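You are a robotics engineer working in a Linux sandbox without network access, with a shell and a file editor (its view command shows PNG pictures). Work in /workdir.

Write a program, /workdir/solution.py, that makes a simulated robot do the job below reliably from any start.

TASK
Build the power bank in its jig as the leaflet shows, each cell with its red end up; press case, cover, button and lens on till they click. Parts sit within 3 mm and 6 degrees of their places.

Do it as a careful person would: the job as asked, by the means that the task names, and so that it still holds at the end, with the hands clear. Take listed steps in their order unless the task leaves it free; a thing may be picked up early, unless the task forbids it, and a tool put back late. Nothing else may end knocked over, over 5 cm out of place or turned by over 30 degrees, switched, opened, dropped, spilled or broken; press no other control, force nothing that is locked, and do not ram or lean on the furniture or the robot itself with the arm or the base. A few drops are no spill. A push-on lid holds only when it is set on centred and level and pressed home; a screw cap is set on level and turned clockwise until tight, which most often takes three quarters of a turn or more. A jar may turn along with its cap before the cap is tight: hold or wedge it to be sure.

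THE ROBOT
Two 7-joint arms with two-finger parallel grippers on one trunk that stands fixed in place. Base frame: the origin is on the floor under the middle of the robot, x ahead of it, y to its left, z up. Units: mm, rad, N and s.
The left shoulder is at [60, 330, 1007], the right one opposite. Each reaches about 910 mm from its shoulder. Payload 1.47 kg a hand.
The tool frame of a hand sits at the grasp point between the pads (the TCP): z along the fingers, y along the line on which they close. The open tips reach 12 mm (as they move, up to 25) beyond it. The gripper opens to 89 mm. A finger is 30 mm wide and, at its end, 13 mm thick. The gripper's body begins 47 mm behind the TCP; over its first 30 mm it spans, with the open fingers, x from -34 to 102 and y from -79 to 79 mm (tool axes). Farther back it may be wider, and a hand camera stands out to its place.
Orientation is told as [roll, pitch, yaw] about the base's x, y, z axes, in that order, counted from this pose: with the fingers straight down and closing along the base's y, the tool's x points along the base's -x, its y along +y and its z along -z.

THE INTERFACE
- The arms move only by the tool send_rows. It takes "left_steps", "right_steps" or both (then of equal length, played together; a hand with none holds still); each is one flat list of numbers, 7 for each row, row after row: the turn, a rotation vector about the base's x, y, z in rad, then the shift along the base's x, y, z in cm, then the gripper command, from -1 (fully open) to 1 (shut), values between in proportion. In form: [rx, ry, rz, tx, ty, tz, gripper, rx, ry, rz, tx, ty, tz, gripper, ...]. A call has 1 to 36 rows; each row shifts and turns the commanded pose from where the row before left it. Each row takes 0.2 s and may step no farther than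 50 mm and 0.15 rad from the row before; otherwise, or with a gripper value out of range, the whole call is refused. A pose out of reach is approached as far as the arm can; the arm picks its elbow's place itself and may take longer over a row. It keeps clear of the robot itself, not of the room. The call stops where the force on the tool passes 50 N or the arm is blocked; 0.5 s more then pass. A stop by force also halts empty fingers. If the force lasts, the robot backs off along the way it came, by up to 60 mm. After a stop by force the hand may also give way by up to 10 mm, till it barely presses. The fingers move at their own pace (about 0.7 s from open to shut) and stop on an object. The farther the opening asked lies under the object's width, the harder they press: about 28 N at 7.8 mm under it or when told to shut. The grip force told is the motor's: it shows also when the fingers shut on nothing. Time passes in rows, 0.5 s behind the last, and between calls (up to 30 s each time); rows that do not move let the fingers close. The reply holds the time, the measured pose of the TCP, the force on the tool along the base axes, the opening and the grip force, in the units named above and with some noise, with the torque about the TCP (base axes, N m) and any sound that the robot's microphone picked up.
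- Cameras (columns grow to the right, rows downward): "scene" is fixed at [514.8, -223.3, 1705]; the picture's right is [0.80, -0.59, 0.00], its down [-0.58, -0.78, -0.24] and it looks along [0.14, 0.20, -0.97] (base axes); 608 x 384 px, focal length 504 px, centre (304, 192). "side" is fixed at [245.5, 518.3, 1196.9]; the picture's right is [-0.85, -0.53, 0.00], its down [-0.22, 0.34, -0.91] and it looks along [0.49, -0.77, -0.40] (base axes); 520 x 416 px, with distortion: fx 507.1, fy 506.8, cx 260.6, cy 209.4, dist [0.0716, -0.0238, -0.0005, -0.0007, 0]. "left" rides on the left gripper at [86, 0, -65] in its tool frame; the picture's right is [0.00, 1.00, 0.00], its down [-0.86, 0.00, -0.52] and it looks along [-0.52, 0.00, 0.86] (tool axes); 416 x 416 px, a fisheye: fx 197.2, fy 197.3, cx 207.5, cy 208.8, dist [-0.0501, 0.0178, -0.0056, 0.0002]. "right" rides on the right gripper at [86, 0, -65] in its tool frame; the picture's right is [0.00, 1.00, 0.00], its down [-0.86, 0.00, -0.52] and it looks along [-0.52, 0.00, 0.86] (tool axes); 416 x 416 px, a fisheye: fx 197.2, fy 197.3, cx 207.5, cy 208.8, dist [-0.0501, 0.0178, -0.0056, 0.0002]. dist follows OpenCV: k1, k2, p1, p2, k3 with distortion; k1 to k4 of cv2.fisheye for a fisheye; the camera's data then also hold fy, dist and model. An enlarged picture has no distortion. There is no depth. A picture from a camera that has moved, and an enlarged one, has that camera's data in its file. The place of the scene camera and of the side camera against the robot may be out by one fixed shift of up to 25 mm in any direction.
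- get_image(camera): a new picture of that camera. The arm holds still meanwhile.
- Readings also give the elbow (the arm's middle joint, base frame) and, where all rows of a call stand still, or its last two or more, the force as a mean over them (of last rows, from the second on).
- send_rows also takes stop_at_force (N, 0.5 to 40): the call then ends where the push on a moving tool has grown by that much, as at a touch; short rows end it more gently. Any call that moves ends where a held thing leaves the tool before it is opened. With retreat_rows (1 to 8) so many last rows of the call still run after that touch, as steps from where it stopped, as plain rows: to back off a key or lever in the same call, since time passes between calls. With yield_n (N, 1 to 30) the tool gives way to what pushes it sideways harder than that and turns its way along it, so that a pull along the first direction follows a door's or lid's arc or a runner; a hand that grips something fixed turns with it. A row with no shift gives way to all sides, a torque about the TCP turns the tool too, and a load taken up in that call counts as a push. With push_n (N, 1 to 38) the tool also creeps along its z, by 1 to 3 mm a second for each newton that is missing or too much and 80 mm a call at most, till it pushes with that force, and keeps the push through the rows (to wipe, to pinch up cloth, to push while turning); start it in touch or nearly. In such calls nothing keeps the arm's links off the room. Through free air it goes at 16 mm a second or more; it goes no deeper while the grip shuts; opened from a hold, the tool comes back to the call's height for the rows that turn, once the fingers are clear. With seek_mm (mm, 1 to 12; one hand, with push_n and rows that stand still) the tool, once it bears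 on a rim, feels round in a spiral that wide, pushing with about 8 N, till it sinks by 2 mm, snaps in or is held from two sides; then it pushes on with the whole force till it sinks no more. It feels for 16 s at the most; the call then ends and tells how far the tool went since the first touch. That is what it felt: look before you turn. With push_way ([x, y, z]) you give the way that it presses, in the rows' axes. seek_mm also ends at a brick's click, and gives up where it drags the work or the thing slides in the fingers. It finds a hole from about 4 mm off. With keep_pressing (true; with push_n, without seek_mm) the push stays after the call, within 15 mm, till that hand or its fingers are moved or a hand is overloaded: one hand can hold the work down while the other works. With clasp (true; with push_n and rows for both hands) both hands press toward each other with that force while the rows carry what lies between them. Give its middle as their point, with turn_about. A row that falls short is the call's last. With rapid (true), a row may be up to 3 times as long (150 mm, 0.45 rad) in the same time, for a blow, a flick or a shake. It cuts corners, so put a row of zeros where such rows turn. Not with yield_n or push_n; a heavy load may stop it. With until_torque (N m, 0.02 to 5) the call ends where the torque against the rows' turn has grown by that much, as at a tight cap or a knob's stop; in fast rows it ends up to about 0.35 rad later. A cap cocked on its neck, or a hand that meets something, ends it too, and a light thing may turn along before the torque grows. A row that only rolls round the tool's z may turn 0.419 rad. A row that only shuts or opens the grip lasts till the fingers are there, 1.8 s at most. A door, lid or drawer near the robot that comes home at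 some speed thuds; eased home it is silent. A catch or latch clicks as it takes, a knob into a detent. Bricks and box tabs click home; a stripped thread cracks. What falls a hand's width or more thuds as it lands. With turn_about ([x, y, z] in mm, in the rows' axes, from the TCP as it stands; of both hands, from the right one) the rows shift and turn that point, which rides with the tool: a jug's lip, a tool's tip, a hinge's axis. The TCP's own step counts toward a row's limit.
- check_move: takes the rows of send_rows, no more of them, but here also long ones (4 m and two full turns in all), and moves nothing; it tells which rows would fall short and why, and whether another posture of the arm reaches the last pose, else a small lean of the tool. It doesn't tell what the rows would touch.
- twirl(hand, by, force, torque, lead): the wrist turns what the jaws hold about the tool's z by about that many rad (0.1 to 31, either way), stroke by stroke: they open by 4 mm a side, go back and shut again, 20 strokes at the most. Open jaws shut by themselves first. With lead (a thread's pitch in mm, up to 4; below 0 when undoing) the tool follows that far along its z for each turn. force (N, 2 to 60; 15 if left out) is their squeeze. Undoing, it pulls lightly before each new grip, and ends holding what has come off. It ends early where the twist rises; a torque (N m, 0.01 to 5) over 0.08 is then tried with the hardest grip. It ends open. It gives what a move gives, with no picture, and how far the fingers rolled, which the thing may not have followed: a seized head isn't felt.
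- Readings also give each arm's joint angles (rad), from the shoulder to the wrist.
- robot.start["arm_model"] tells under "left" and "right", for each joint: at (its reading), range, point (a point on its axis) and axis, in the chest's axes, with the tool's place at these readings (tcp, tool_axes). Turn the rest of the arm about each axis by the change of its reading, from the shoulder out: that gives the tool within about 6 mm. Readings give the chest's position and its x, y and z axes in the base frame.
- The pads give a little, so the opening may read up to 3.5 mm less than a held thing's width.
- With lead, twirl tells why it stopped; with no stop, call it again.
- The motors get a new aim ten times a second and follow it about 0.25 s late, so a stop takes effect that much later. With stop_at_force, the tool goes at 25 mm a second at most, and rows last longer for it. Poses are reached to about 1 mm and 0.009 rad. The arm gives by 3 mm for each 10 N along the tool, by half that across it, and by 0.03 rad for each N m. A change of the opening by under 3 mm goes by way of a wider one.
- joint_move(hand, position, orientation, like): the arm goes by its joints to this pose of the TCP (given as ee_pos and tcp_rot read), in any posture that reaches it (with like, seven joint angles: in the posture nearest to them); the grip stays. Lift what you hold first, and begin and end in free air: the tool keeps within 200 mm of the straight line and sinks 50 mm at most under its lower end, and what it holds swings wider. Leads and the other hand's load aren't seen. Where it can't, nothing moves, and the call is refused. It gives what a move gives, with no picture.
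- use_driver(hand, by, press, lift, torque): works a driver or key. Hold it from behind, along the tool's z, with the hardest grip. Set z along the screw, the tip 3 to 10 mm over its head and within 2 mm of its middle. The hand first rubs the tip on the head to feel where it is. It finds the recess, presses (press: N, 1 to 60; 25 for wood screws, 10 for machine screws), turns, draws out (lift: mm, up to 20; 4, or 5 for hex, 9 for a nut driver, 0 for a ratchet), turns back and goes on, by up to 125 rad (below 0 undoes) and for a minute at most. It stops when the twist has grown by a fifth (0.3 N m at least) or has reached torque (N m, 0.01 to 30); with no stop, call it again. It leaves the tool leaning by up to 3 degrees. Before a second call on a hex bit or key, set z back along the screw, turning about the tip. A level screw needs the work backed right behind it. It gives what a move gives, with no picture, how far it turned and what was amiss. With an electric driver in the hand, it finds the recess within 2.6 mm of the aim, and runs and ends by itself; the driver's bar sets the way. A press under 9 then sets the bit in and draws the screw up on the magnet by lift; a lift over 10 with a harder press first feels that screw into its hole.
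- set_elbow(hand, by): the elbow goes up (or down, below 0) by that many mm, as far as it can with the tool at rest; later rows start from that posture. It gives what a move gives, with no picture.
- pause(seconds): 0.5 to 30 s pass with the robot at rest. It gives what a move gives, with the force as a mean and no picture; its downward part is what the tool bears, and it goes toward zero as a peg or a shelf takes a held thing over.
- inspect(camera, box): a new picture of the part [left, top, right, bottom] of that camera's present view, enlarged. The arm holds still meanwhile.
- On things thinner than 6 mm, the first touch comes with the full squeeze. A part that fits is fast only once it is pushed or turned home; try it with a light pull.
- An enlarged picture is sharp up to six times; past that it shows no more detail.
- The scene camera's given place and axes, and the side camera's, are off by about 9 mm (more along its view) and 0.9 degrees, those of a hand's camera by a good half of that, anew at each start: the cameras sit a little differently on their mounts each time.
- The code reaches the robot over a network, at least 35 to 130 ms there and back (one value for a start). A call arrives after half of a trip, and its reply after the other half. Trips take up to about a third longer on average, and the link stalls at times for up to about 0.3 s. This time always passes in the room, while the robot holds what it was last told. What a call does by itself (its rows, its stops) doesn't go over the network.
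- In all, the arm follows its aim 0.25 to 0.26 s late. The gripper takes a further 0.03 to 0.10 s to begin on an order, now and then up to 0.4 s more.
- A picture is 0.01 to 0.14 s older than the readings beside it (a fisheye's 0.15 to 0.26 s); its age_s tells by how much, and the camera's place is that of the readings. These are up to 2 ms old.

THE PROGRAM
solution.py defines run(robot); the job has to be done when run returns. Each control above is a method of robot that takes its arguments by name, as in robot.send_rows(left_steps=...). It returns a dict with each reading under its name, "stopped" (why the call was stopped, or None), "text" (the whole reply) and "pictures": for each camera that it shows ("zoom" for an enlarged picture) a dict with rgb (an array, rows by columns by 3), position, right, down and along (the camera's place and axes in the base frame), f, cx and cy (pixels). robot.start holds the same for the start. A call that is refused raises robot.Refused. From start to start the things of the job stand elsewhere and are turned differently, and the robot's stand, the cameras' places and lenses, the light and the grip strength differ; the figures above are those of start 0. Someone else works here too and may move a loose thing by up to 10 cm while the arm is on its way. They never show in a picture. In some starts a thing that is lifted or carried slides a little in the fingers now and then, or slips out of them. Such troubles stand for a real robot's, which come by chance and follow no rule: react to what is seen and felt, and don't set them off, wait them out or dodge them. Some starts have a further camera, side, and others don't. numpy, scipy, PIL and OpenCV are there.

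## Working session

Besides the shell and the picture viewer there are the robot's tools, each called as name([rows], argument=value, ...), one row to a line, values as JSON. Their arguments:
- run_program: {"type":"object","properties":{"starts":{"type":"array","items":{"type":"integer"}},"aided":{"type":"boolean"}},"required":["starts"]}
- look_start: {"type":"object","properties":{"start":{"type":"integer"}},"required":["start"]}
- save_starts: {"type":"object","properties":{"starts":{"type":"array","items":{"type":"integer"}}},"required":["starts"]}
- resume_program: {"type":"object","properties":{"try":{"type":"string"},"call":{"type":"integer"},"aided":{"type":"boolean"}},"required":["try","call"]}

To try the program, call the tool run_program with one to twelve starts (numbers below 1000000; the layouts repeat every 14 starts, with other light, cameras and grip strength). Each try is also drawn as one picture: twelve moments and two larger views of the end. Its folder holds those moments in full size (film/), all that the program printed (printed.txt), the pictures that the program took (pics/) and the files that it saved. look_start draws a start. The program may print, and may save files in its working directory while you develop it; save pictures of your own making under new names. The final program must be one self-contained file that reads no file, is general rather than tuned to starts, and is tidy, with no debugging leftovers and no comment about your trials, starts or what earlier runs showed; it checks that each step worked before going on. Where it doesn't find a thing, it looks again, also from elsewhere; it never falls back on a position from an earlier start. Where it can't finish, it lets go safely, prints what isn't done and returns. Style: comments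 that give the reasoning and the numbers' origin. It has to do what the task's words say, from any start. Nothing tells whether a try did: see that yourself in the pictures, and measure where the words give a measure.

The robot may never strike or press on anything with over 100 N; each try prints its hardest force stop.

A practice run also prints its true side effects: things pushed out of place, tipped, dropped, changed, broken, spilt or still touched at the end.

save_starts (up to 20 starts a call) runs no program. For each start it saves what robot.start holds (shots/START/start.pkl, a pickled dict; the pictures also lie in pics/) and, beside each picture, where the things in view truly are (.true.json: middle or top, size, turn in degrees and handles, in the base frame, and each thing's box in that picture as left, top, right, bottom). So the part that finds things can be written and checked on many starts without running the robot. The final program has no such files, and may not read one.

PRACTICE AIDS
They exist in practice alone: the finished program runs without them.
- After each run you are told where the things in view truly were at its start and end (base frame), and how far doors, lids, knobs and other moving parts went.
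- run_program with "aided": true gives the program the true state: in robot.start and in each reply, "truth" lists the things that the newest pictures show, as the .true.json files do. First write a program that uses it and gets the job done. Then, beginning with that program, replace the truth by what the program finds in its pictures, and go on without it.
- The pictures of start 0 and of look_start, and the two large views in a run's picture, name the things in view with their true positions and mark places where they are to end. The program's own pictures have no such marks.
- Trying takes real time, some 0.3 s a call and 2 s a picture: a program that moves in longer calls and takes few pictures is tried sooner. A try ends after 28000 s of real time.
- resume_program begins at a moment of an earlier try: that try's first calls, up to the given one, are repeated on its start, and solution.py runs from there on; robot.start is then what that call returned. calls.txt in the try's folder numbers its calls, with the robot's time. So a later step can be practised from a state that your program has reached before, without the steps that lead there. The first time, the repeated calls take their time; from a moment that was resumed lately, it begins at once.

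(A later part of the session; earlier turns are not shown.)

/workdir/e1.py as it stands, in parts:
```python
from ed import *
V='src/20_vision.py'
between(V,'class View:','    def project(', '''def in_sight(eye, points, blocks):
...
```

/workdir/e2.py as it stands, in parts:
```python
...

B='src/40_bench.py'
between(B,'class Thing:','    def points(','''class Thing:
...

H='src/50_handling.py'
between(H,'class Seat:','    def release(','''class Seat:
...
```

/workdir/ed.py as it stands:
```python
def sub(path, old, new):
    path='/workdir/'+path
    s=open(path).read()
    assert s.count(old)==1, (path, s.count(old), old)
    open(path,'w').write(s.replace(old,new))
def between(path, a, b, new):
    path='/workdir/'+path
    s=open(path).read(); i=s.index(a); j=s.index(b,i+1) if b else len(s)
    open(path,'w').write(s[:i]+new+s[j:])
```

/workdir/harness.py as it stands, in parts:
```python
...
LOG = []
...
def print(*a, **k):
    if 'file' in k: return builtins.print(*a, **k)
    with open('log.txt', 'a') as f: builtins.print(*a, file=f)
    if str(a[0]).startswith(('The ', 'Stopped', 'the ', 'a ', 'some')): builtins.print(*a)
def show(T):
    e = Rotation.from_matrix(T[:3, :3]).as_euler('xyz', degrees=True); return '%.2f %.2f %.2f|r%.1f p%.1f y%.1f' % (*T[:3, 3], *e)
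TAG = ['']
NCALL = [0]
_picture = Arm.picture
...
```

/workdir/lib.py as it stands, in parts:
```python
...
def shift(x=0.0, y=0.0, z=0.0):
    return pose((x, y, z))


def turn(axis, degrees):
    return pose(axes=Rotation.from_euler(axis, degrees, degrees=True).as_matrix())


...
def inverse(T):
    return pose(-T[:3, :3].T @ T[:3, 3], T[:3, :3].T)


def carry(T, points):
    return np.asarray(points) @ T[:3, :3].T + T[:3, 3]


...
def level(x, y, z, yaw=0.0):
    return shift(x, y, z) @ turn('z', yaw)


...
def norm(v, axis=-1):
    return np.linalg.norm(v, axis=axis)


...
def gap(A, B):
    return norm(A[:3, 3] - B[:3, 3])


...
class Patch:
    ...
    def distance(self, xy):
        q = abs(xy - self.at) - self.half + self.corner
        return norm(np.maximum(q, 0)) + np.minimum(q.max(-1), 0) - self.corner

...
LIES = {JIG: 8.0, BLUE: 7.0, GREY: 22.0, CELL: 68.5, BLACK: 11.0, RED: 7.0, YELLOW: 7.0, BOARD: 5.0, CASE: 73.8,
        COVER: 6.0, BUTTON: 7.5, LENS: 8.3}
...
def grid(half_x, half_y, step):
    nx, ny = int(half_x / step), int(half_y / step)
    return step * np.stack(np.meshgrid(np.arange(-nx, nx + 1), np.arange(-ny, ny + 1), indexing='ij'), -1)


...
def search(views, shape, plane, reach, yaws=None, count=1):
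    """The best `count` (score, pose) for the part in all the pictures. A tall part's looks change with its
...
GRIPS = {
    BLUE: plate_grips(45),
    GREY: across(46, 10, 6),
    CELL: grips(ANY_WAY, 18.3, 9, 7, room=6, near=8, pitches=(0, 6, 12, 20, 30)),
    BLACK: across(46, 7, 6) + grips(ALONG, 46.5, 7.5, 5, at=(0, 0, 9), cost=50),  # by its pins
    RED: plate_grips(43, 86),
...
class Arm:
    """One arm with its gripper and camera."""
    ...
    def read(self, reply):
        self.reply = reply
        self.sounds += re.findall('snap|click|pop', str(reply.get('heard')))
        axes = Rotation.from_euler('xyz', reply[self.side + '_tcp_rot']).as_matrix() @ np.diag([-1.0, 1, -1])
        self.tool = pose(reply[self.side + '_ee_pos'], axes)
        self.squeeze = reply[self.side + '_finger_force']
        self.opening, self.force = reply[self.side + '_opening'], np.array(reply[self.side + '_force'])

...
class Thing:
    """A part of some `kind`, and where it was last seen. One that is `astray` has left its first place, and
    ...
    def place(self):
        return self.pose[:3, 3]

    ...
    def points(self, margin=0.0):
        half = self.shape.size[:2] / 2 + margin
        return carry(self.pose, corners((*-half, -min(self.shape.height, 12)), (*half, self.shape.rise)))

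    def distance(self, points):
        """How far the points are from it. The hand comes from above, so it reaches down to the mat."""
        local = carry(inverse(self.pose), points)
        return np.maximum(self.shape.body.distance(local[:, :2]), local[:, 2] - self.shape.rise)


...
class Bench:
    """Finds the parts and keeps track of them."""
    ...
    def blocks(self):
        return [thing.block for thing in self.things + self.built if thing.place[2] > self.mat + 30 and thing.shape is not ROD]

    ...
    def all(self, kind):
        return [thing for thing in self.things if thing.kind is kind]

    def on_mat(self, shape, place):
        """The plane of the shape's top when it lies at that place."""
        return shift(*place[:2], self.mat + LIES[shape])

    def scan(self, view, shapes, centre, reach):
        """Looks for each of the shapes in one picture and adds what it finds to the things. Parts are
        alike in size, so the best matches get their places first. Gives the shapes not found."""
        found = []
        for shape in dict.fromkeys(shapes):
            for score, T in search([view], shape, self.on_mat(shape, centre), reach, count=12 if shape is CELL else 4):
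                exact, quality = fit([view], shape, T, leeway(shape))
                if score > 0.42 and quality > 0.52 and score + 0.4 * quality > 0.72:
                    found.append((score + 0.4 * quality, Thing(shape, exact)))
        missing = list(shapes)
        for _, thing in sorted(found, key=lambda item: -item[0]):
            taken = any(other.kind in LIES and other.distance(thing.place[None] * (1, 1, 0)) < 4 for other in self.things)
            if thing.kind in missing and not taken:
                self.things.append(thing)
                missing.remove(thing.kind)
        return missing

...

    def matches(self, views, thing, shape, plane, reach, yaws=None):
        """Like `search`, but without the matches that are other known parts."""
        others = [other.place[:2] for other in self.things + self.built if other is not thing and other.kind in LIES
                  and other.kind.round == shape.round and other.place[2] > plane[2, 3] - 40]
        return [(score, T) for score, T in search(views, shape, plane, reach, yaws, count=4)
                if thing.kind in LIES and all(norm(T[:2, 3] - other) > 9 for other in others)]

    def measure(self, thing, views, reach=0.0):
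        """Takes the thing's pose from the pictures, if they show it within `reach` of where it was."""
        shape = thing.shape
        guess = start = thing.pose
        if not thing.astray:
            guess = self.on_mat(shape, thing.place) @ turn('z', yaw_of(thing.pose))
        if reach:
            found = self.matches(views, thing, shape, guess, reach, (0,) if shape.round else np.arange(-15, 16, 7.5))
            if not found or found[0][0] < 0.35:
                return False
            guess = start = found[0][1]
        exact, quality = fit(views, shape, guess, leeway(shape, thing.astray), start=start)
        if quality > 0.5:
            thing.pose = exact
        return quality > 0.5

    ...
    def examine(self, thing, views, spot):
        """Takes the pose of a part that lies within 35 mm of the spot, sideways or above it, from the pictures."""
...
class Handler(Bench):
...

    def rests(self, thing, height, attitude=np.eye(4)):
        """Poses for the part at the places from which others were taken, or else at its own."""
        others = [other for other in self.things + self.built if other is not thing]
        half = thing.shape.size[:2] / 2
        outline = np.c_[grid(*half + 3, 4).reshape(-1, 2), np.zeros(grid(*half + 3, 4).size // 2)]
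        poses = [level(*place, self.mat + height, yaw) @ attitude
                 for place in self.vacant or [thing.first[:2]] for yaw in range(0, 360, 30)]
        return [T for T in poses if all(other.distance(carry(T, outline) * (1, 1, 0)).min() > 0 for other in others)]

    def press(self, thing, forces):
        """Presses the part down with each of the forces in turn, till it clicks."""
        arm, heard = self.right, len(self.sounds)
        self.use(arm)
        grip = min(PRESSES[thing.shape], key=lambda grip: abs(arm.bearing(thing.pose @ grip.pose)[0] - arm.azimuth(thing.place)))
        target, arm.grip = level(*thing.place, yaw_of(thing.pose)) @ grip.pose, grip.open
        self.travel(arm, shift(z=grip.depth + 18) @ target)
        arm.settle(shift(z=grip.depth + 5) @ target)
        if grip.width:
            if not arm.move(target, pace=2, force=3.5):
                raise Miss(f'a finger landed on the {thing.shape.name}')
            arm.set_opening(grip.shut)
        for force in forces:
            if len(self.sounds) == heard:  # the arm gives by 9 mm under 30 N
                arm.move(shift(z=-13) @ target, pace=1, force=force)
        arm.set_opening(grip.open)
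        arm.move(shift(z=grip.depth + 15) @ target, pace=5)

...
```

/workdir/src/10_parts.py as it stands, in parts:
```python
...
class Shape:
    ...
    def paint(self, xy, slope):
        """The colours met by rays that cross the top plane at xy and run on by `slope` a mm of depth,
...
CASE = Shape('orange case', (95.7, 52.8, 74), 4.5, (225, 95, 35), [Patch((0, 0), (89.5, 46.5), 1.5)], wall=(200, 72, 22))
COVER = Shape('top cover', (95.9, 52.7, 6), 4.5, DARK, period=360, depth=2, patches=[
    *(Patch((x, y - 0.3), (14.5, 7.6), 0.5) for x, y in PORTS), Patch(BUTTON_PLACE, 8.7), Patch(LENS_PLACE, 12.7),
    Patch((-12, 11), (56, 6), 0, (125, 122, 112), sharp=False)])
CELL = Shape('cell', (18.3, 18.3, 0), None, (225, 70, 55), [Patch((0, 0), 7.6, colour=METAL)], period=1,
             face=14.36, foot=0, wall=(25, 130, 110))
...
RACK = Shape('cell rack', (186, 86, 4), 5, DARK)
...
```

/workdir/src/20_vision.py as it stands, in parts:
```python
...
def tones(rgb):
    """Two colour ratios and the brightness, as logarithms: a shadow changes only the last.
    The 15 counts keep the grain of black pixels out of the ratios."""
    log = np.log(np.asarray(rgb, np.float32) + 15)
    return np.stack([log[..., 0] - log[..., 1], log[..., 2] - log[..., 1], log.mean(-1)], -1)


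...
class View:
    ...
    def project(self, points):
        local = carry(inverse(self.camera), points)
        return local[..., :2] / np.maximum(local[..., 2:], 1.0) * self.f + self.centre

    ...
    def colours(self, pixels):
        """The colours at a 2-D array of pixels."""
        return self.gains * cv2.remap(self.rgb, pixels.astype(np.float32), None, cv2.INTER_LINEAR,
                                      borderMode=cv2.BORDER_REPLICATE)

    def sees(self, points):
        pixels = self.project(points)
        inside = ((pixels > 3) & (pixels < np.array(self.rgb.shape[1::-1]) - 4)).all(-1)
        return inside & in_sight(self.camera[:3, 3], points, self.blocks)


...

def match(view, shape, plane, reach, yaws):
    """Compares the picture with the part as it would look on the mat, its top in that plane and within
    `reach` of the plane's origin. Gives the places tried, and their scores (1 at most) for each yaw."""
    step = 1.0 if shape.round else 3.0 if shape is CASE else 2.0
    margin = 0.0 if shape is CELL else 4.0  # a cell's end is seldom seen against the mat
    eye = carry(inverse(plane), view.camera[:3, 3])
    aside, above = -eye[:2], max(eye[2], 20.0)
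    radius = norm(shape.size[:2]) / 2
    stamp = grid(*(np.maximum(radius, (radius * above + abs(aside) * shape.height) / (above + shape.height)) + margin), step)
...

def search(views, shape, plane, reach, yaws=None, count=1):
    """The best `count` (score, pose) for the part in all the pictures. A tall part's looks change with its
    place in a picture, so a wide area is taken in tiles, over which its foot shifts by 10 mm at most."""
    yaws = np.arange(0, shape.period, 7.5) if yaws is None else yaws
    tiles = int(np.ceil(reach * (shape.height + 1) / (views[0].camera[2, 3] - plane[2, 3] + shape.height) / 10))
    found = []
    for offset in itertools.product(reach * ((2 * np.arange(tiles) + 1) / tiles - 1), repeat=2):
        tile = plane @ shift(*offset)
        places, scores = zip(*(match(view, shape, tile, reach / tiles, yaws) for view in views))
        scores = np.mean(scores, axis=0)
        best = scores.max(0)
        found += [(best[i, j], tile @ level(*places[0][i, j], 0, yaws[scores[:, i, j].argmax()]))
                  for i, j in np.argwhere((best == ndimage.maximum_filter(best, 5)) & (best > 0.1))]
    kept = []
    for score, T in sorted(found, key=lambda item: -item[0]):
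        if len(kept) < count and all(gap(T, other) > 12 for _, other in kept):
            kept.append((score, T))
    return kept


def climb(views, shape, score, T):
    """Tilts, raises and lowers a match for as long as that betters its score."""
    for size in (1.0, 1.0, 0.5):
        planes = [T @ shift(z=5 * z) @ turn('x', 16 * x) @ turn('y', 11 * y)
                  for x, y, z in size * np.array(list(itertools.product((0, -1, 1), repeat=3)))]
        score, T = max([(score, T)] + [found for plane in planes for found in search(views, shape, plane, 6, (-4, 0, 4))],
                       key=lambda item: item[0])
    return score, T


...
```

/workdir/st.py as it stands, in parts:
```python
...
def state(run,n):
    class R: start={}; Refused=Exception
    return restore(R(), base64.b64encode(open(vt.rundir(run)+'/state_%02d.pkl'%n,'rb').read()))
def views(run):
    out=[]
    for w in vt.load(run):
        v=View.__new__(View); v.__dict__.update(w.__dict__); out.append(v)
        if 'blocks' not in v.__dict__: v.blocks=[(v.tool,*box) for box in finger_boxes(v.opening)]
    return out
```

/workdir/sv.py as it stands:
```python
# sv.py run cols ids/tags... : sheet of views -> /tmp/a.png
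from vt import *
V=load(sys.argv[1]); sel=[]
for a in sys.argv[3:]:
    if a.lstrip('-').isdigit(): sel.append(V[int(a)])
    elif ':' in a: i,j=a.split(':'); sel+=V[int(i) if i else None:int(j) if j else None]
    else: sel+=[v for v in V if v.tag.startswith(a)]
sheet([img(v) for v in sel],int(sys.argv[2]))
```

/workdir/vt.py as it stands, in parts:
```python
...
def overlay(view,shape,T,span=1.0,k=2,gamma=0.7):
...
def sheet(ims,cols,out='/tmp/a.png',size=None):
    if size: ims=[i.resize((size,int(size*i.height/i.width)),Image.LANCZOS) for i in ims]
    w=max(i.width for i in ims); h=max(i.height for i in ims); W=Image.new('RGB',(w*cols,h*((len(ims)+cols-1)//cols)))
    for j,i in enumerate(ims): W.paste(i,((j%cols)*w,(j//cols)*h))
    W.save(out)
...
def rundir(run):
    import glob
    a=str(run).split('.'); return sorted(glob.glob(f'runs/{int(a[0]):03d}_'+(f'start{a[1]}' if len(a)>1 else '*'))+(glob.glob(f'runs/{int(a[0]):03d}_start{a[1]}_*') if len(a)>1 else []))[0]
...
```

```bash
cd /workdir && cat src/60_job.py harness.py st.py vt.py ed.py
```

```text
# ----------------------------------------------------------------------------------------- job

class Builder(Handler):
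    """Takes the leaflet's steps in their order."""

    def install(self, seat):
        """Puts a part in its place, and gives its pose as seen there afterwards."""
        thing = min(self.all(seat.shape), key=lambda thing: norm(thing.place - self.right.shoulder))
        self.sounds.append(seat.shape.name)  # what was heard before was another part's
        mark(self, seat)  # DEV
        missed = False
        for _ in range(14):
            try:
                seen_at = thing.pose
                # The cells were measured for the calibration.
                views = self.locate(thing) if thing.shape is not CELL or thing.astray or missed else []
                if thing.astray and thing.shape is CELL and thing.place[2] > self.mat + 75 and self.in_spacer(thing):
                    return self.done(thing)
                # If a part that a close look missed is seen in the same place again, it was the look that failed.
                there = seat.holds(thing) or self.bring(thing, seat, views, not missed or gap(seen_at, thing.pose) > 2)
                if there and self.pressed_home(thing, seat):
                    return self.done(thing)
            except Miss as miss:
                print(f'{miss}; trying again')
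                missed = True
                self.recover(seat)
        raise Failure(f'the {seat.shape.name} could not be put in')

    def done(self, thing):
        self.things.remove(thing)
        self.built.append(thing)
        return level(*thing.place, yaw_of(thing.pose))

    def in_spacer(self, cell):
        """Whether the cell stands in any of the spacer's holes; they are all alike."""
        return any(gap(cell.pose, hole) < 3 for hole in self.holes)

    def bring(self, thing, seat, views, recheck):
        """Takes the part to its seat and tells whether it sits there. If it doesn't lie right for that,
        it is only laid better."""
        goal = seat
        if thing.shape is ROD:
            goal = Rest(self.rests(thing, 32.5, turn('y', -90)), self.mat)
        hold = self.plan(thing, goal)
        if thing.kind in PLATES and not thing.astray and tilt_of(thing.pose) > 3 and not hold and self.flatten(thing):
            return False
        if not hold:  # by way of a place from which it can be taken on
            stops = self.rests(thing, thing.shape.height if thing.shape.height else LIES[thing.shape])
            goal = Rest([T for T in stops if self.plan(thing, goal, T)], self.mat)
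            hold = self.plan(thing, goal)
        if not hold:
            raise Failure(f'no hand gets at the {thing.kind.name}')
        print('  plan', type(goal).__name__, hold.arm.side, 'cost', hold.grip.cost, 'w', hold.grip.width, 'depth', hold.grip.depth, 'pitch', hold.grip.pitch, 'at', hold.grip.at, 'tilt %.0f' % tilt_of(hold.start @ hold.grip.pose), show(hold.start), '->', show(hold.goal))  # DEV
        self.pick(hold, views, recheck)
        if goal is not seat:
            self.lay_down(hold, hold.goal)
            return False
        if not self.set_down(hold, seat):
            raise Miss(f'the {thing.kind.name} would not go into its place')
        self.let_go()
        return self.sits(thing, seat)

    def recover(self, seat=None):
        """Empties the hand and takes it up. A part that it still holds goes back to where it came from."""
        arm, hold = self.active, self.holding
        try:
            if hold and hold.firm():
                hold.goal = hold.start
                if hold.thing.shape is CELL and self.set_down(hold, Seat(CELL, hold.start, 14)):  # into its holder
                    self.let_go()
                else:
                    self.lay_down(hold, hold.start)
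        except Miss:
            if hold.firm():  # then it goes straight down on whatever is there
                arm.move(shift(z=self.mat - arm.aim[2, 3]) @ arm.aim, pace=4, force=3.5)
        if self.holding:  # it is sought first on the work, if the hand has got that far, or else where it was
            self.holding, hold.thing.astray = None, True
            if seat and norm((arm.tool - seat.pose)[:2, 3]) < 70:
                hold.thing.pose = seat.pose
        arm.set_opening(min(WIDE_OPEN, max(arm.grip, arm.opening + 5)))
        arm.move(self.over(arm, arm.aim), pace=15)

    def pressed_home(self, thing, seat):
        """Whether a part with catches has clicked; it is pressed if need be."""
        if thing.shape not in PRESSES or self.clicked():
            return True
        self.press(thing, (7, 13, 20, 30))
        return self.sits(thing, seat) and self.clicked()

    def sits(self, thing, seat):
        """Looks whether the part is in its place."""
        arm, shape, left_at = self.active, thing.shape, thing.pose
        thing.pose = goal = min(seat.poses, key=lambda T: abs(wrap(yaw_of(T) - yaw_of(left_at))))
        close = shape is CELL and gap(arm.tool, goal) < 60  # from over a cell's place the camera sees it well
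        view = self.picture(arm, thing.points(14)) if close else self.go_and_see(arm, thing.points(12), 150)
        found = self.measure(thing, [view], reach=4 if shape.round else 0)
        off = six_of(inverse(goal) @ thing.pose); print('  check', found, off[:3], np.degrees(off[3:]), 'z over mat %.1f' % (thing.place[2] - self.mat))  # DEV
        if not (found and seat.holds(thing)):
            thing.pose = goal
            return False
        # At its known height the picture tells its place more exactly.
        rest = level(*thing.place[:2], goal[2, 3], yaw_of(thing.pose))
        thing.pose = fit([view], shape, rest, (3, 3, 0.2, 0.3, 0.3, 0.1 if shape.round else 4))[0]
        print('   at', show(thing.pose), (thing.pose - goal)[:3, 3])  # DEV
        return True

    def fill(self, spacer):
        """Stands the cells in the spacer. Gives the middle and direction of their red ends."""
        self.holes = [spacer @ shift(*at, 43.2) for at in CELL_PLACES]
        while free := [hole for hole in self.holes if all(gap(hole, thing.pose) > 5 for thing in self.built)]:
            self.install(Seat(CELL, free[0], 22, self.mat + 79))
        views = self.all_round(self.active, np.vstack([around(T[:3, 3], 16) for T in self.holes]), 150)
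        cells = [min(self.built, key=lambda thing: gap(hole, thing.pose)) for hole in self.holes]
        for cell, hole in zip(cells, self.holes):
            if not self.measure(cell, views, reach=4) or gap(cell.pose, hole) > 3.5:
                raise Failure('a cell does not stand in its place')
        tops = np.array([cell.place for cell in cells])
        along = np.array(CELL_PLACES)[:, 0] @ tops
        return level(*tops.mean(0), np.degrees(np.arctan2(along[1], along[0])))

    def upright(self, T, height):
        """The level pose at that height over the mat. The leaflet is drawn from the robot's side, with the
        ports to the left: a part's x points to the right."""
        return level(*T[:2, 3], self.mat + height, wrap(yaw_of(T) + 90, 180) - 90)

    def steps(self):
        """Each part is set by the one under it, as seen in its place. The heights come from the parts' sizes."""
        jig, rim = self.all(JIG)[0], self.mat + 19.6  # of the tray, which lies in the jig already
        self.locate(jig)
        self.install(Seat(BLUE, self.upright(jig.pose, 13.2), 8.2, rim))
        grey = self.upright(self.install(Seat(GREY, self.upright(jig.pose, 35.4), 6.4, rim)), 35.4)
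        pins = self.upright(self.install(Seat(BLACK, self.upright(self.fill(grey), 79.4), 10.2)), 79.4)
        for shape, height in ((RED, 1.8), (YELLOW, 3.6), (BOARD, 5.4)):
            self.install(Seat(shape, pins @ shift(z=height), 10.8 - height, pins[2, 3]))
        case = self.install(Seat(CASE, pins @ shift(z=14.8), 59.5))  # the black spacer is its tightest fit
        cover = self.upright(self.install(Seat(COVER, self.upright(case, 96.6), 4)), 96.6)
        for shape, at in ((BUTTON, BUTTON_PLACE), (LENS, LENS_PLACE)):  # each has a 3 mm stem under its head
            top = level(*carry(cover, (*at, LIES[shape] - 3)))
            self.install(Seat(shape, top, 3, cover[2, 3] - 1.6, [thing for thing in self.built if thing.kind is BUTTON]))
        if 'pop' in self.sounds:  # there is no telling whose catch that was
            for thing in self.built[-3:]:
                self.press(thing, (20,))

    def withdraw(self):
        """Sets down what the hand holds, and takes it clear of the work."""
        if self.active:
            self.recover()
            self.park(self.active)


def run(robot):
    robot = Spy(robot)  # DEV
    builder = Builder(robot)
    try:
        builder.first_look()
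        builder.steps()
        print('The power bank is built.')
    except (Failure, robot.Refused) as trouble:
        traceback.print_exc()  # DEV
        done = [thing.shape for thing in builder.built]
        left = [shape.name for shape in GRIPS if shape in LIES and done.count(shape) < (8 if shape is CELL else 1)]
        print(f'Stopped: {trouble}. Not done: {", ".join(left)}.')
    try:
        builder.withdraw()
    except (Failure, robot.Refused) as trouble:
        print(f'The hand could not be taken clear: {trouble}.')

# ======================= DEV HARNESS =======================
import pickle, time, os, traceback
np.set_printoptions(precision=2, suppress=True, linewidth=170)
LOG = []
import builtins
def print(*a, **k):
    if 'file' in k: return builtins.print(*a, **k)
    with open('log.txt', 'a') as f: builtins.print(*a, file=f)
    if str(a[0]).startswith(('The ', 'Stopped', 'the ', 'a ', 'some')): builtins.print(*a)
def show(T):
    e = Rotation.from_matrix(T[:3, :3]).as_euler('xyz', degrees=True); return '%.2f %.2f %.2f|r%.1f p%.1f y%.1f' % (*T[:3, 3], *e)
TAG = ['']
NCALL = [0]
_picture = Arm.picture
def _pic(self, points):
    v = _picture(self, points)
    v.id = len(LOG)
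    LOG.append(dict(id=v.id, tag=TAG[0], side=self.side, rgb=v.rgb.astype(np.uint8), camera=v.camera, f=v.f, centre=v.centre, tool=v.tool,
                    opening=v.opening, gains=v.gains, time=self.reply['time'], call=NCALL[0]))
    with open('views.pkl', 'ab') as f: pickle.dump(LOG[-1], f)
    LOG[-1] = None
    return v
Arm.picture = _pic
class Spy:
    def __init__(s, r): s.r = r; s.start = r.start; s.Refused = r.Refused
    def __getattr__(s, k):
        f = getattr(s.r, k)
        def g(**kw):
            NCALL[0] += 1
            r = f(**kw)
            n = ' / '.join(l for l in note(r).split(' / ') if 'as much as was asked' not in l)
            if k != 'inspect' and n.strip(): print('   [call %d t=%s %s]' % (NCALL[0], r.get('time'), k), n[:300], {kk: r[kk] for kk in r if not kk.startswith(('left', 'right', 'chest', 'time', 'text', 'stopped', 'pictures', 'truth'))})
            return r
        return g
_move = Arm.move
def note(r): return ' / '.join(l for l in r['text'].split('\n') if not l.startswith(('left_', 'right_', 'chest', 'time')) and 'joints allow' not in l)
def _mv(self, *t, **kw):
    try: return _move(self, *t, **kw)
    finally:
        e = self.tool[:3, 3] - t[-1][:3, 3]
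        with open('moves.txt', 'a') as f:
            print(NCALL[0], self.reply['time'], self.side, 'to', t[-1][:3, 3], 'err', e, 'rot %.2f' % np.degrees(norm(six_of(inverse(t[-1]) @ self.tool)[3:])), 'w', self.opening, 'F', self.force, 'str %.0f' % self.stretch(t[-1]), 'q', self.reply[self.side + '_joint angles'], kw, (self.reply['stopped'] or '')[:70], file=f)
Arm.move = _mv
def truth(robot, name):
    return [t for t in robot.start.get('truth', []) if t['name'] == name]
import base64, zlib
SHAPES = {k: v for k, v in globals().items() if isinstance(v, Shape)}
class _P(pickle.Pickler):
    def persistent_id(s, o):
        if isinstance(o, Shape): return [k for k, v in SHAPES.items() if v is o][0]
        if isinstance(o, Spy): return 'ROBOT'
        if isinstance(o, type) and o.__name__ in globals() and globals()[o.__name__] is o and o.__module__ == Arm.__module__: return 'C:' + o.__name__
def save(b, name):
    for a in b.arms: a.reply = {k: v for k, v in a.reply.items() if k not in ('pictures', 'arm_model', 'truth')}
    with open('state_%s.pkl' % name, 'wb') as f: _P(f).dump(b)
    print('### state', name, 'after call', NCALL[0], 't', max(a.reply['time'] for a in b.arms))
def restore(robot, blob):
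    import io
    spy = Spy(robot)
    class U(pickle.Unpickler):
        def persistent_load(s, k): return spy if k == 'ROBOT' else globals()[k[2:]] if k.startswith('C:') else SHAPES[k]
    return U(io.BytesIO(base64.b64decode(blob))).load()
_fit = fit
def fit(views, shape, guess, leeway, **kw):
    T, q = _fit(views, shape, guess, leeway, **kw)
    if not (shape is CELL and tuple(leeway[:3]) == (3, 3, 0.2)):
        with open('fits.pkl', 'ab') as f: pickle.dump(dict(views=[v.id for v in views], shape=[k for k, v in SHAPES.items() if v is shape][0], guess=guess, leeway=leeway, kw=kw, T=T, q=q), f)
    return T, q
def mark(b, seat):
    TAG[0] = seat.shape.name; n = len(b.built)
    b.seat = seat
    for a in b.arms: a.reply = {k: v for k, v in a.reply.items() if k not in ('pictures', 'arm_model', 'truth')}
    with open('state_%02d.pkl' % n, 'wb') as f: _P(f).dump(b)
    print('== %d %s  call %d t %.0f view %d' % (n, seat.shape.name, NCALL[0], max(a.reply['time'] for a in b.arms), len(LOG)))
# offline access to the saved states
import sys, io, base64
sys.argv=sys.argv
src=open('/workdir/solution.py').read() if False else ''.join(open(f).read() for f in sorted(__import__('glob').glob('/workdir/src/*.py')))+open('/workdir/harness.py').read()
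exec(src)
fit=_fit
print=builtins.print
import vt
def state(run,n):
    class R: start={}; Refused=Exception
    return restore(R(), base64.b64encode(open(vt.rundir(run)+'/state_%02d.pkl'%n,'rb').read()))
def views(run):
    out=[]
    for w in vt.load(run):
        v=View.__new__(View); v.__dict__.update(w.__dict__); out.append(v)
        if 'blocks' not in v.__dict__: v.blocks=[(v.tool,*box) for box in finger_boxes(v.opening)]
    return out
from lib import *
import pickle, time, json, sys
from PIL import Image, ImageDraw
np.set_printoptions(precision=2,suppress=True,linewidth=170)
def overlay(view,shape,T,span=1.0,k=2,gamma=0.7):
    im=Image.fromarray((255*(np.clip(view.rgb*view.gains,0,255)/255)**gamma).astype(np.uint8)); im=im.resize((im.width*k,im.height*k),Image.BICUBIC); d=ImageDraw.Draw(im)
    e=find_edges(view,shape,T,span)
    if e:
        P,px,ac,w=e; m=view.project(carry(T,P)); miss=((m-px)*ac).sum(1)
        for a,b,ww,mm in zip((m+.5)*k-.5,(px+.5)*k-.5,w,miss):
            c=(0,255,0) if ww>0.25 and abs(mm)<0.25 else (255,255,0) if ww>0.25 and abs(mm)<0.5 else (255,0,255) if ww>0.25 else (0,200,255)
            d.ellipse([a[0]-1,a[1]-1,a[0]+1,a[1]+1],fill=c)
            if ww>0.25: d.line([*a,*b],fill=c)
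    return im
def sheet(ims,cols,out='/tmp/a.png',size=None):
    if size: ims=[i.resize((size,int(size*i.height/i.width)),Image.LANCZOS) for i in ims]
    w=max(i.width for i in ims); h=max(i.height for i in ims); W=Image.new('RGB',(w*cols,h*((len(ims)+cols-1)//cols)))
    for j,i in enumerate(ims): W.paste(i,((j%cols)*w,(j//cols)*h))
    W.save(out)
def show(T):
    e=Rotation.from_matrix(T[:3,:3]).as_euler('xyz',degrees=True); return '%.2f %.2f %.2f | r%.1f p%.1f y%.2f'%(*T[:3,3],*e)
def rundir(run):
    import glob
    a=str(run).split('.'); return sorted(glob.glob(f'runs/{int(a[0]):03d}_'+(f'start{a[1]}' if len(a)>1 else '*'))+(glob.glob(f'runs/{int(a[0]):03d}_start{a[1]}_*') if len(a)>1 else []))[0]
def fits(run):
    out=[]
    with open(rundir(run)+'/fits.pkl','rb') as f:
        while True:
            try: out.append(pickle.load(f))
            except EOFError: return out
def load(run):
    import glob
    d=rundir(run); out=[]
    with open(d+'/views.pkl','rb') as f:
        while True:
            try: l=pickle.load(f)
            except EOFError: break
            v=View.__new__(View); v.__dict__.update(l); v.rgb=l['rgb'].astype(np.float32); out.append(v)
    return out
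def img(v,gamma=0.8,text=True):
    im=Image.fromarray((255*(v.rgb/255)**gamma).astype(np.uint8))
    if text: ImageDraw.Draw(im).text((3,3),f'{v.id} {v.tag} {v.side[0]} c{v.call}',fill=(0,255,255))
    return im
def sub(path, old, new):
    path='/workdir/'+path
    s=open(path).read()
    assert s.count(old)==1, (path, s.count(old), old)
    open(path,'w').write(s.replace(old,new))
def between(path, a, b, new):
    path='/workdir/'+path
    s=open(path).read(); i=s.index(a); j=s.index(b,i+1) if b else len(s)
    open(path,'w').write(s[:i]+new+s[j:])
```

```bash
cd /workdir && cat > e3.py <<'EOF'
from ed import *
between('src/40_bench.py', "    def matches(self", "    def measure(self", '''    def matches(self, views, thing, shape, plane, reach, yaws=None):
        """Like `search`, but without the matches that are other known parts."""
        loose = [other for other in self.things if other.kind in GRIPS and other.kind.round == shape.round]
        others = [other for other in loose + [other for other in self.built if other.kind is shape] if other is not thing]
        return [(score, T) for score, T in search(views, shape, plane, reach, yaws, count=4)
                if all(gap(T, other.pose) > 40 or norm((T - other.pose)[:2, 3]) > 9 for other in others)]

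''')
sub('src/40_bench.py', "taken = any(other.kind in LIES and other.distance(thing.place[None] * (1, 1, 0)) < 4 for other in self.things)",
    "taken = any(other.distance(np.array([[*thing.place[:2], self.mat]])) < 4 for other in self.things)")
between('src/50_handling.py', "    def rests(self", "    def press(self", '''    def rests(self, thing, height, attitude=np.eye(4)):
        """Poses for the part at the places from which others were taken, or else at its own."""
        others = [other for other in self.things + self.built if other is not thing]
        footprint = Thing(thing.shape, attitude).points(3)[:, :2].max(0)
        footprint = np.pad(grid(*footprint, 4).reshape(-1, 2), ((0, 0), (0, 1)))
        spots = [level(*place, self.mat, yaw) for place in self.vacant or [thing.first[:2]] for yaw in range(0, 360, 30)]
        return [shift(z=height) @ T @ attitude for T in spots
                if all(other.distance(carry(T, footprint)).min() > 0 for other in others)]

''')
sub('src/60_job.py', '''    """Takes the leaflet's steps in their order."""

''', '''    """Takes the leaflet's steps in their order."""

    holes = ()  # the cells' places, once the spacer is in

''')
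between('harness.py', "_picture = Arm.picture", "class Spy:", '''_picture = Bench.picture
def _pic(self, arm, points):
    v = _picture(self, arm, points)
    v.id = len(LOG)
    LOG.append(dict(id=v.id, tag=TAG[0], side=arm.side, rgb=v.rgb.astype(np.uint8), camera=v.camera, f=v.f, centre=v.centre, tool=v.tool,
                    opening=arm.opening, gains=v.gains, time=arm.reply['time'], call=NCALL[0], blocks=v.blocks))
    with open('views.pkl', 'ab') as f: pickle.dump(LOG[-1], f)
    LOG[-1] = None
    return v
Bench.picture = _pic
''')
EOF
python3 e3.py && cat > flake.py <<'EOF'
import ast, builtins, sys, symtable, re
src=open('lib.py').read()
top=symtable.symtable(src,'lib','exec')
glob={s.get_name() for s in top.get_symbols() if s.is_assigned() or s.is_imported()}
used=set()
def walk(t):
    for s in t.get_symbols():
        if s.is_referenced() and (s.is_global() or t is top):
            used.add(s.get_name())
            if s.get_name() not in glob and not hasattr(builtins,s.get_name()): print('undefined',s.get_name(),'in',t.get_name())
        if t is not top and t.get_type()=='function' and s.is_local() and not s.is_referenced() and s.get_name() not in('_','self') and not s.get_name().startswith('.'):
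            kids=[c for c in t.get_children()]
            def free(c): return s.get_name() in c.get_identifiers() or any(free(k) for k in c.get_children())
            if not any(free(c) for c in kids): print('unused local',s.get_name(),'in',t.get_name(),t.get_lineno())
    for c in t.get_children(): walk(c)
walk(top)
print('unused globals',glob-used)
tree=ast.parse(src)
defs={n.name for n in ast.walk(tree) if isinstance(n,ast.FunctionDef)}
stores={n.attr for n in ast.walk(tree) if isinstance(n,ast.Attribute) and isinstance(n.ctx,ast.Store)}
loads={n.attr for n in ast.walk(tree) if isinstance(n,ast.Attribute) and isinstance(n.ctx,ast.Load)}
cls={t.id for c in ast.walk(tree) if isinstance(c,ast.ClassDef) for n in c.body if isinstance(n,ast.Assign) for t in n.targets}
print('unused methods',[d for d in defs if d not in loads and d not in used and not d.startswith('__') and d not in glob])
print('unused attrs',stores-loads)
own={n.attr for n in ast.walk(tree) if isinstance(n,ast.Attribute) and isinstance(n.ctx,ast.Load) and isinstance(n.value,ast.Name) and n.value.id in('self','arm','thing','hold','grip','seat','shape','view','other','builder','cell','patch')}
print('unknown attrs',own-defs-stores-cls)
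print('long lines',[(i+1,len(l)) for i,l in enumerate(src.split('\n')) if len(l)>130])
EOF
./build.sh dev && python3 flake.py
```

```text
unused local diameter in contacts 176
unused local places in search 328
unused local views in climb 348
unused local shape in climb 348
unused local T in misses 438
unused local scale in misses 438
unused local pitches in grips 585
unused local sizes in grips 585
unused local details in grips 585
unused local width in across 594
unused local depth in across 594
unused local squeeze in across 594
unused local cost in across 594
unused local details in across 594
unused local distance in all_round 940
unused local way in all_round 940
unused local azimuth in calibrate 971
unused local side in calibrate 971
unused local points in calibrate 971
unused local kind in all 981
unused local thing in matches 1040
unused local others in matches 1040
unused local reach in examine 1099
unused local alike in plan 1199
unused local height in rests 1353
unused local others in rests 1353
unused local spacer in fill 1514
unused local done in run 1558
unused globals {'run'}
unused methods ['misses', 'scores', 'look', 'correlate', 'spectrum']
unused attrs {'pitch'}
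unknown attrs set()
long lines [(411, 134)]
```

```bash
cd /workdir && cat t19.py | head -40; cat t24.py | head -40; ls runs | tail -20; cat exp.py | head -40
```

```text
from vt import *
import lib
run=sys.argv[1]; V=load(run)
mat=737.3
first=[v for v in V if not v.tag]
print(len(first))
v=V[int(sys.argv[2])]
centre=np.array([680,-120,mat])
for shape in LIES:
    if shape is CELL: continue
    t=time.time()
    out=[]
    for score,T in search(v,shape,np.r_[centre[:2],mat+LIES[shape]],230,count=3):
        E,q=fit([v],shape,T,leeway(shape))
        out.append('(%.0f %.0f y%.0f s%.2f q%.2f)'%(*T[:2,3],yaw_of(T),score,q))
    print(shape.name,*out,'%.1fs'%(time.time()-t))
from st import *
b=state('27.14',6); V=views('27.14')
th=min(b.all(CELL), key=lambda t: norm(t.place-b.right.shoulder))
blocks=[(t.pose,np.r_[-t.shape.size[:2]/2,-100],np.r_[t.shape.size[:2]/2,-3]) for t in b.things+b.built if t is not th and t.place[2]>b.mat+30]
for v in V[48:]: v.blocks+=blocks
print([(v.id,v.camera[:3,3].round()) for v in V[48:]])
for ids in ([49,50,51],[49,52,55],[51,52,56],[49,55],[50,54,58]):
    t=time.time(); s,m,w=find_cell([V[i] for i in ids],np.r_[680,-160,b.mat]); print(ids,'%.2f'%s,m,w,'yaw %.0f'%np.degrees(np.arctan2(w[1],w[0])),'%.1fs'%(time.time()-t))
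from PIL import Image
vt.sheet([Image.fromarray((127+127*teal_map(V[i],b.mat)).astype(np.uint8)).convert('RGB') for i in (49,51,52)]+[vt.img(V[i]) for i in (49,51,52)],3)
024_start1
024_start10
024_start3
024_start4
024_start8
025_start1
026_start1
027_start11
027_start12
027_start13
027_start14
027_start15
027_start17
027_start18
027_start2
027_start5
027_start6
027_start7
027_start9
028_start15

def job(robot):
    b = restore(robot, STATE); b.__class__ = Builder
    b.__dict__.setdefault('built', [])
    for a in b.arms: a.read(robot.start)
    return b
```

```bash
cd /workdir && cat >> st.py <<'EOF'
def old_state(run,n):
    b=state(run,n); b.__class__=Builder; b.__dict__.setdefault('vacant',[])
    for t in b.things+b.built:
        t.__dict__.setdefault('kind',t.shape); t.__dict__.setdefault('astray',False); t.__dict__.setdefault('bad_grips',[]); t.__dict__.setdefault('first',t.place)
    return b
EOF
cat > t25.py <<'EOF'
from st import *
import glob
print(sorted(glob.glob(vt.rundir('27.17')+'/state*'))[-1])
b=old_state('27.17',15); V=views('27.17')
th=b.all(COVER)[0]; print(show(th.pose)); b.things.remove(th)
for v in V[80:]: v.blocks+=b.blocks()
print([(v.id,v.camera[:3,3].round()) for v in V[80:]])
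rack=b.all(RACK)[0]; print('rack',show(rack.pose))
for ids in ([82,83,84],[84,85,86]):
  for spot in [th.place]+[T[:3,3] for s,T in b.matches([V[84]],th,COVER,b.on_mat(COVER,b.middle),230)[:2]]:
    t=time.time(); p=th.pose; r=b.examine(th,[V[i] for i in ids],spot); print(ids,spot,r,show(th.pose),'%.1fs'%(time.time()-t)); th.pose=p
EOF
python3 t25.py; tail -12 runs/027_start17/log.txt; grep -i cover runs/027_start17/printed.txt | tail
```

```text
runs/027_start17/state_15.pkl
824.38 -224.38 743.50|r0.0 p-0.1 y-109.1
[(80, array([ 851., -244.,  874.])), (81, array([ 616., -126.,  976.])), (82, array([ 615., -126.,  984.])), (83, array([568., -79., 978.])), (84, array([565., -71., 930.])), (85, array([546., -39., 999.])), (86, array([ 690., -112., 1123.])), (87, array([ 615., -231., 1013.])), (88, array([ 765., -232., 1014.])), (89, array([ 769.,    6., 1024.])), (90, array([ 618.,    7., 1023.])), (91, array([ 587., -147.,  998.])), (92, array([ 718., -150.,  997.])), (93, array([732., 133., 993.])), (94, array([ 654.,  101., 1006.]))]
   [call 421 t=701.4 send_rows] heard: snap {'heard': 'snap'}
  set (0, 0) release -3.0 at [ 0.03 -0.08  0.19] [-2.9  0.   4.7] True
  check True [ 0.6   0.18 -0.29] [-0.03 -0.04  0.15] z over mat 93.9
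   at 592.10 -117.98 831.44|r-0.0 p0.1 y90.8 [-0.19  0.59 -0.14]
== 15 top cover  call 426 t 708 view 79
  plan right cost 30.0 w 73.6 depth 2.3 tilt 30 825.04 -224.04 743.70|r0.1 p-0.2 y-109.0
  closed 73.6 11.1 [-0.4  1.2  0.1] off [-0.32 -0.42 -0.64]
   [call 439 t=733.7 send_rows] stopped in row 15 (right hand): the held thing left the tool; the commanded pose is now the measured one {}
the right arm stopped in row 15 (right hand): the held thing left the tool; the commanded pose is now the measured one; trying again
  check False [0. 0. 0.] [0. 0. 0.] z over mat 96.6
the top cover is not on the work; looking for it
Stopped: not found: top cover. Not done: top cover, button, lens.
the top cover is not on the work; looking for it
    cover = self.upright(self.install(Seat(COVER, self.upright(case, 96.6), 4)), 96.6)
<run_path>.Failure: not found: top cover
Stopped: not found: top cover. Not done: top cover, button, lens.Traceback (most recent call last):
  File "/workdir/t25.py", line 8, in <module>
    rack=b.all(RACK)[0]; print('rack',show(rack.pose))
         ~~~~~~~~~~~^^^
IndexError: list index out of range
```

```bash
cd /workdir && sed -i '/^rack=/d' t25.py && sed -i 's/for ids in (\[82,83,84\],\[84,85,86\]):/for ids in ([87,88,91],[86,91,92]):/; s/\[V\[84\]\]/[V[86]]/' t25.py && python3 t25.py; python3 sv.py 27.17 3 86 87 88 91 92 90
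```

```text
runs/027_start17/state_15.pkl
824.38 -224.38 743.50|r0.0 p-0.1 y-109.1
[(80, array([ 851., -244.,  874.])), (81, array([ 616., -126.,  976.])), (82, array([ 615., -126.,  984.])), (83, array([568., -79., 978.])), (84, array([565., -71., 930.])), (85, array([546., -39., 999.])), (86, array([ 690., -112., 1123.])), (87, array([ 615., -231., 1013.])), (88, array([ 765., -232., 1014.])), (89, array([ 769.,    6., 1024.])), (90, array([ 618.,    7., 1023.])), (91, array([ 587., -147.,  998.])), (92, array([ 718., -150.,  997.])), (93, array([732., 133., 993.])), (94, array([ 654.,  101., 1006.]))]
[87, 88, 91] [ 824.38 -224.38  743.5 ] False 824.38 -224.38 743.50|r0.0 p-0.1 y-109.1 11.3s
  examine 0.38 0.16 715.54 -155.31 735.63|r-12.4 p9.7 y95.6 views [87, 88, 91]
[87, 88, 91] [ 715.72 -155.17  743.38] False 824.38 -224.38 743.50|r0.0 p-0.1 y-109.1 23.6s
[87, 88, 91] [701.72 -55.17 743.38] False 824.38 -224.38 743.50|r0.0 p-0.1 y-109.1 12.0s
[86, 91, 92] [ 824.38 -224.38  743.5 ] False 824.38 -224.38 743.50|r0.0 p-0.1 y-109.1 11.7s
  examine 0.40 0.36 714.13 -155.64 745.91|r3.2 p-4.8 y98.4 views [86, 91, 92]
[86, 91, 92] [ 715.72 -155.17  743.38] False 824.38 -224.38 743.50|r0.0 p-0.1 y-109.1 23.8s
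  examine 0.23 0.33 700.02 -53.38 744.13|r4.5 p10.2 y100.0 views [86, 91, 92]
[86, 91, 92] [701.72 -55.17 743.38] False 824.38 -224.38 743.50|r0.0 p-0.1 y-109.1 20.6s
```

View /tmp/a.png

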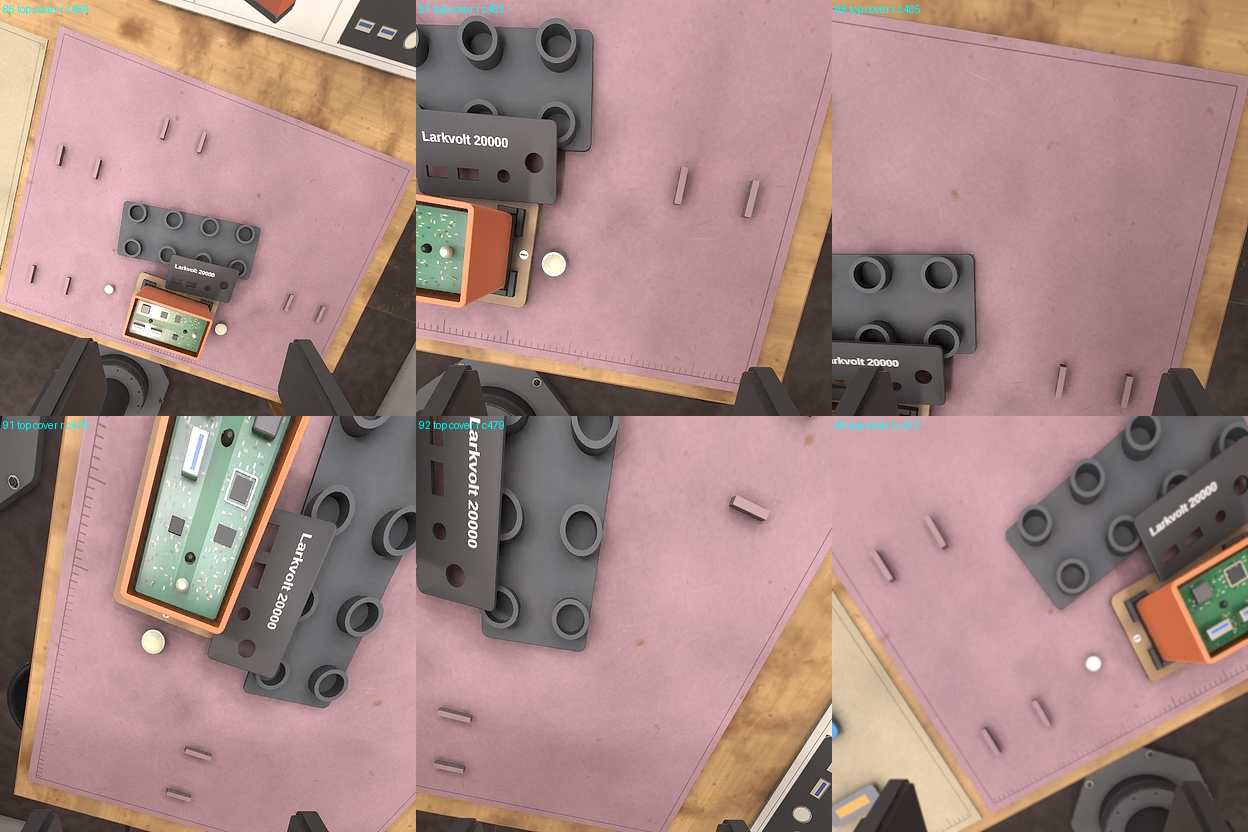

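```bash
cd /workdir && cat > e4.py <<'EOF'
from ed import *
between('src/20_vision.py', "def match(view", "def search(", '''def grain(tone):
    """Which way the edges in a picture run, whatever their sign and nearly whatever their strength."""
    x, y = np.gradient(tone, axis=(0, 1))
    xx, yy, xy = (x * x).sum(-1), (y * y).sum(-1), (x * y).sum(-1)
    return np.dstack([xx - yy, 2 * xy]) / (xx + yy + 0.03 ** 2)[..., None]


def match(view, shape, plane, reach, yaws, cluttered):
    """Compares the picture with the part as it would look on the mat, its top in that plane and within
    `reach` of the plane's origin. Gives the places tried, and their scores (1 at most) for each yaw.
    `cluttered`: it may lie on other things, so that edges of any colour count for half of the score."""
    step = 1.0 if shape.round else 3.0 if shape is CASE else 2.0
    margin = 0.0 if shape is CELL else 4.0  # a cell's end is seldom seen against the mat
    eye = carry(inverse(plane), view.camera[:3, 3])
    aside, above = -eye[:2], max(eye[2], 20.0)
    radius = norm(shape.size[:2]) / 2
    stamp = grid(*(np.maximum(radius, (radius * above + abs(aside) * shape.height) / (above + shape.height)) + margin), step)
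    slope = (stamp + aside) / above
    pad = np.array(stamp.shape[:2]) // 2
    area = grid(*((int(reach / step) + pad + 1.5) * step), step)
    points = carry(plane, np.dstack([area, np.zeros(area.shape[:2])]))
    weights = np.array([1, 1, 0.6], np.float32)  # brightness counts less, as shadows change it
    blur = 0.5 * step * view.f / norm(eye)
    sharp, view.rgb = view.rgb, cv2.GaussianBlur(view.rgb, (0, 0), max(blur, 0.3))
    seen = view.sees(points)[..., None].astype(np.float32)
    picture = tones(view.colours(view.project(points))) * weights
    view.rgb = sharp
    size = [fft.next_fast_len(n, True) for n in area.shape[:2]]
    inner = np.array(area.shape[:2]) - 2 * pad

    def spectrum(a):
        return fft.rfft2(a.astype(np.float32), size, axes=(0, 1))

    def correlate(product):
        return fft.irfft2(product, size, axes=(0, 1))[:inner[0], :inner[1]]

    seen_f, picture_f, grain_f = spectrum(seen), spectrum(picture * seen), spectrum(grain(picture) * seen)
    power_f = spectrum((picture ** 2).sum(-1, keepdims=True) * seen)
    scores = []
    for yaw in yaws:
        axes = turn('z', yaw)[:2, :2]
        rgb, outside = shape.paint(stamp @ axes, slope @ axes)
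        mask = (outside < margin)[..., None].astype(np.float32)
        model = tones(cv2.GaussianBlur(rgb.astype(np.float32), (0, 0), 0.6)) * weights
        edges = grain(model / 4) * mask
        model = (model - (model * mask).sum((0, 1)) / mask.sum()) * mask
        mask_f, model_f = spectrum(mask).conj(), spectrum(model).conj()
        count = np.maximum(correlate(seen_f * mask_f)[..., 0], 1)
        picture_sum, model_sum = correlate(picture_f * mask_f), correlate(seen_f * model_f)
        both = correlate((picture_f * model_f).sum(-1)) - (picture_sum * model_sum).sum(-1) / count
        spread = correlate(power_f * mask_f)[..., 0] - (picture_sum ** 2).sum(-1) / count
        # Unlike a plain correlation, this also asks for the right amount of contrast, and what is
        # out of sight earns nothing.
        score = 2 * both / (np.maximum(spread, 0) + (model ** 2).sum())
        if cluttered:
            score = (score + correlate((grain_f * spectrum(edges).conj()).sum(-1)) / norm(edges).sum()) / 2
        scores.append(score)
    return area[pad[0]:pad[0] + inner[0], pad[1]:pad[1] + inner[1]], np.array(scores)


''')
sub('src/20_vision.py', "def search(views, shape, plane, reach, yaws=None, count=1):", "def search(views, shape, plane, reach, yaws=None, count=1, cluttered=False):")
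sub('src/20_vision.py', "reach / tiles, yaws) for view", "reach / tiles, yaws, cluttered) for view")
sub('src/20_vision.py', """        score, T = max([(score, T)] + [found for plane in planes for found in search(views, shape, plane, 6, (-4, 0, 4))],
                       key=lambda item: item[0])""", """        found = [item for plane in planes for item in search(views, shape, plane, 6, (-4, 0, 4), cluttered=True)]
        score, T = max([(score, T)] + found, key=lambda item: item[0])""")
sub('src/40_bench.py', "search(views, shape, plane, reach, yaws, count=4)", "search(views, shape, plane, reach, yaws, 4, thing.astray and not shape.round)")
EOF
python3 e4.py && ./build.sh dev && cat > t26.py <<'EOF'
from st import *
b=old_state('27.17',15); V=views('27.17')
th=b.all(COVER)[0]; b.things.remove(th); th.astray=True
for v in V[80:]: v.blocks+=b.blocks()
for i in (86,87,90,91):
    print(i,[('%.2f'%s,show(T)) for s,T in b.matches([V[i]],th,COVER,b.on_mat(COVER,b.middle),200)[:3]])
ids=[87,91,92]
for z in range(0,40,6):
    print(z,[('%.2f'%s,show(T)) for s,T in b.matches([V[i] for i in ids],th,COVER,shift(670,-150,b.mat+z),60)[:2]])
t=time.time(); print(b.examine(th,[V[i] for i in ids],np.array([660,-150,b.mat+6])),show(th.pose),time.time()-t)
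vt.sheet([vt.overlay(V[i],COVER,th.pose) for i in ids],3,size=520)
EOF
sed -i '1a import time' t26.py; python3 t26.py
```

```text
86 [('0.41', '649.72 -143.17 743.38|r0.0 p0.0 y-82.5'), ('0.33', '715.72 -155.17 743.38|r0.0 p0.0 y97.5'), ('0.32', '699.72 -55.17 743.38|r0.0 p0.0 y97.5')]
87 [('0.31', '653.72 -137.17 743.38|r0.0 p0.0 y-82.5'), ('0.30', '713.72 -155.17 743.38|r0.0 p0.0 y97.5'), ('0.26', '697.72 -179.17 743.38|r0.0 p0.0 y7.5')]
90 [('0.33', '653.72 -149.17 743.38|r0.0 p0.0 y-82.5'), ('0.31', '701.72 -57.17 743.38|r0.0 p0.0 y97.5'), ('0.30', '677.72 -39.17 743.38|r0.0 p0.0 y-172.5')]
91 [('0.33', '713.72 -155.17 743.38|r0.0 p0.0 y97.5'), ('0.30', '655.72 -143.17 743.38|r0.0 p0.0 y-82.5'), ('0.26', '699.72 -181.17 743.38|r0.0 p0.0 y7.5')]
0 [('0.29', '716.00 -156.00 737.38|r0.0 p0.0 y97.5'), ('0.25', '700.00 -182.00 737.38|r0.0 p0.0 y7.5')]
6 [('0.30', '714.00 -156.00 743.38|r0.0 p0.0 y97.5'), ('0.26', '698.00 -180.00 743.38|r0.0 p0.0 y7.5')]
12 [('0.29', '712.00 -156.00 749.38|r0.0 p0.0 y97.5'), ('0.25', '696.00 -180.00 749.38|r0.0 p0.0 y7.5')]
18 [('0.28', '652.00 -142.00 755.38|r0.0 p0.0 y-82.5'), ('0.25', '710.00 -156.00 755.38|r0.0 p0.0 y97.5')]
24 [('0.26', '704.00 -154.00 761.38|r0.0 p0.0 y97.5'), ('0.26', '650.00 -142.00 761.38|r0.0 p0.0 y-82.5')]
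30 [('0.25', '704.00 -154.00 767.38|r0.0 p0.0 y97.5'), ('0.21', '650.00 -144.00 767.38|r0.0 p0.0 y-82.5')]
36 [('0.23', '700.00 -150.00 773.38|r0.0 p0.0 y97.5'), ('0.20', '648.00 -146.00 773.38|r0.0 p0.0 y-82.5')]
  examine 0.29 0.83 650.89 -142.57 757.48|r16.4 p-0.6 y-84.4 views [87, 91, 92]
False 824.38 -224.38 743.50|r0.0 p-0.1 y-109.1 32.86453104019165
```

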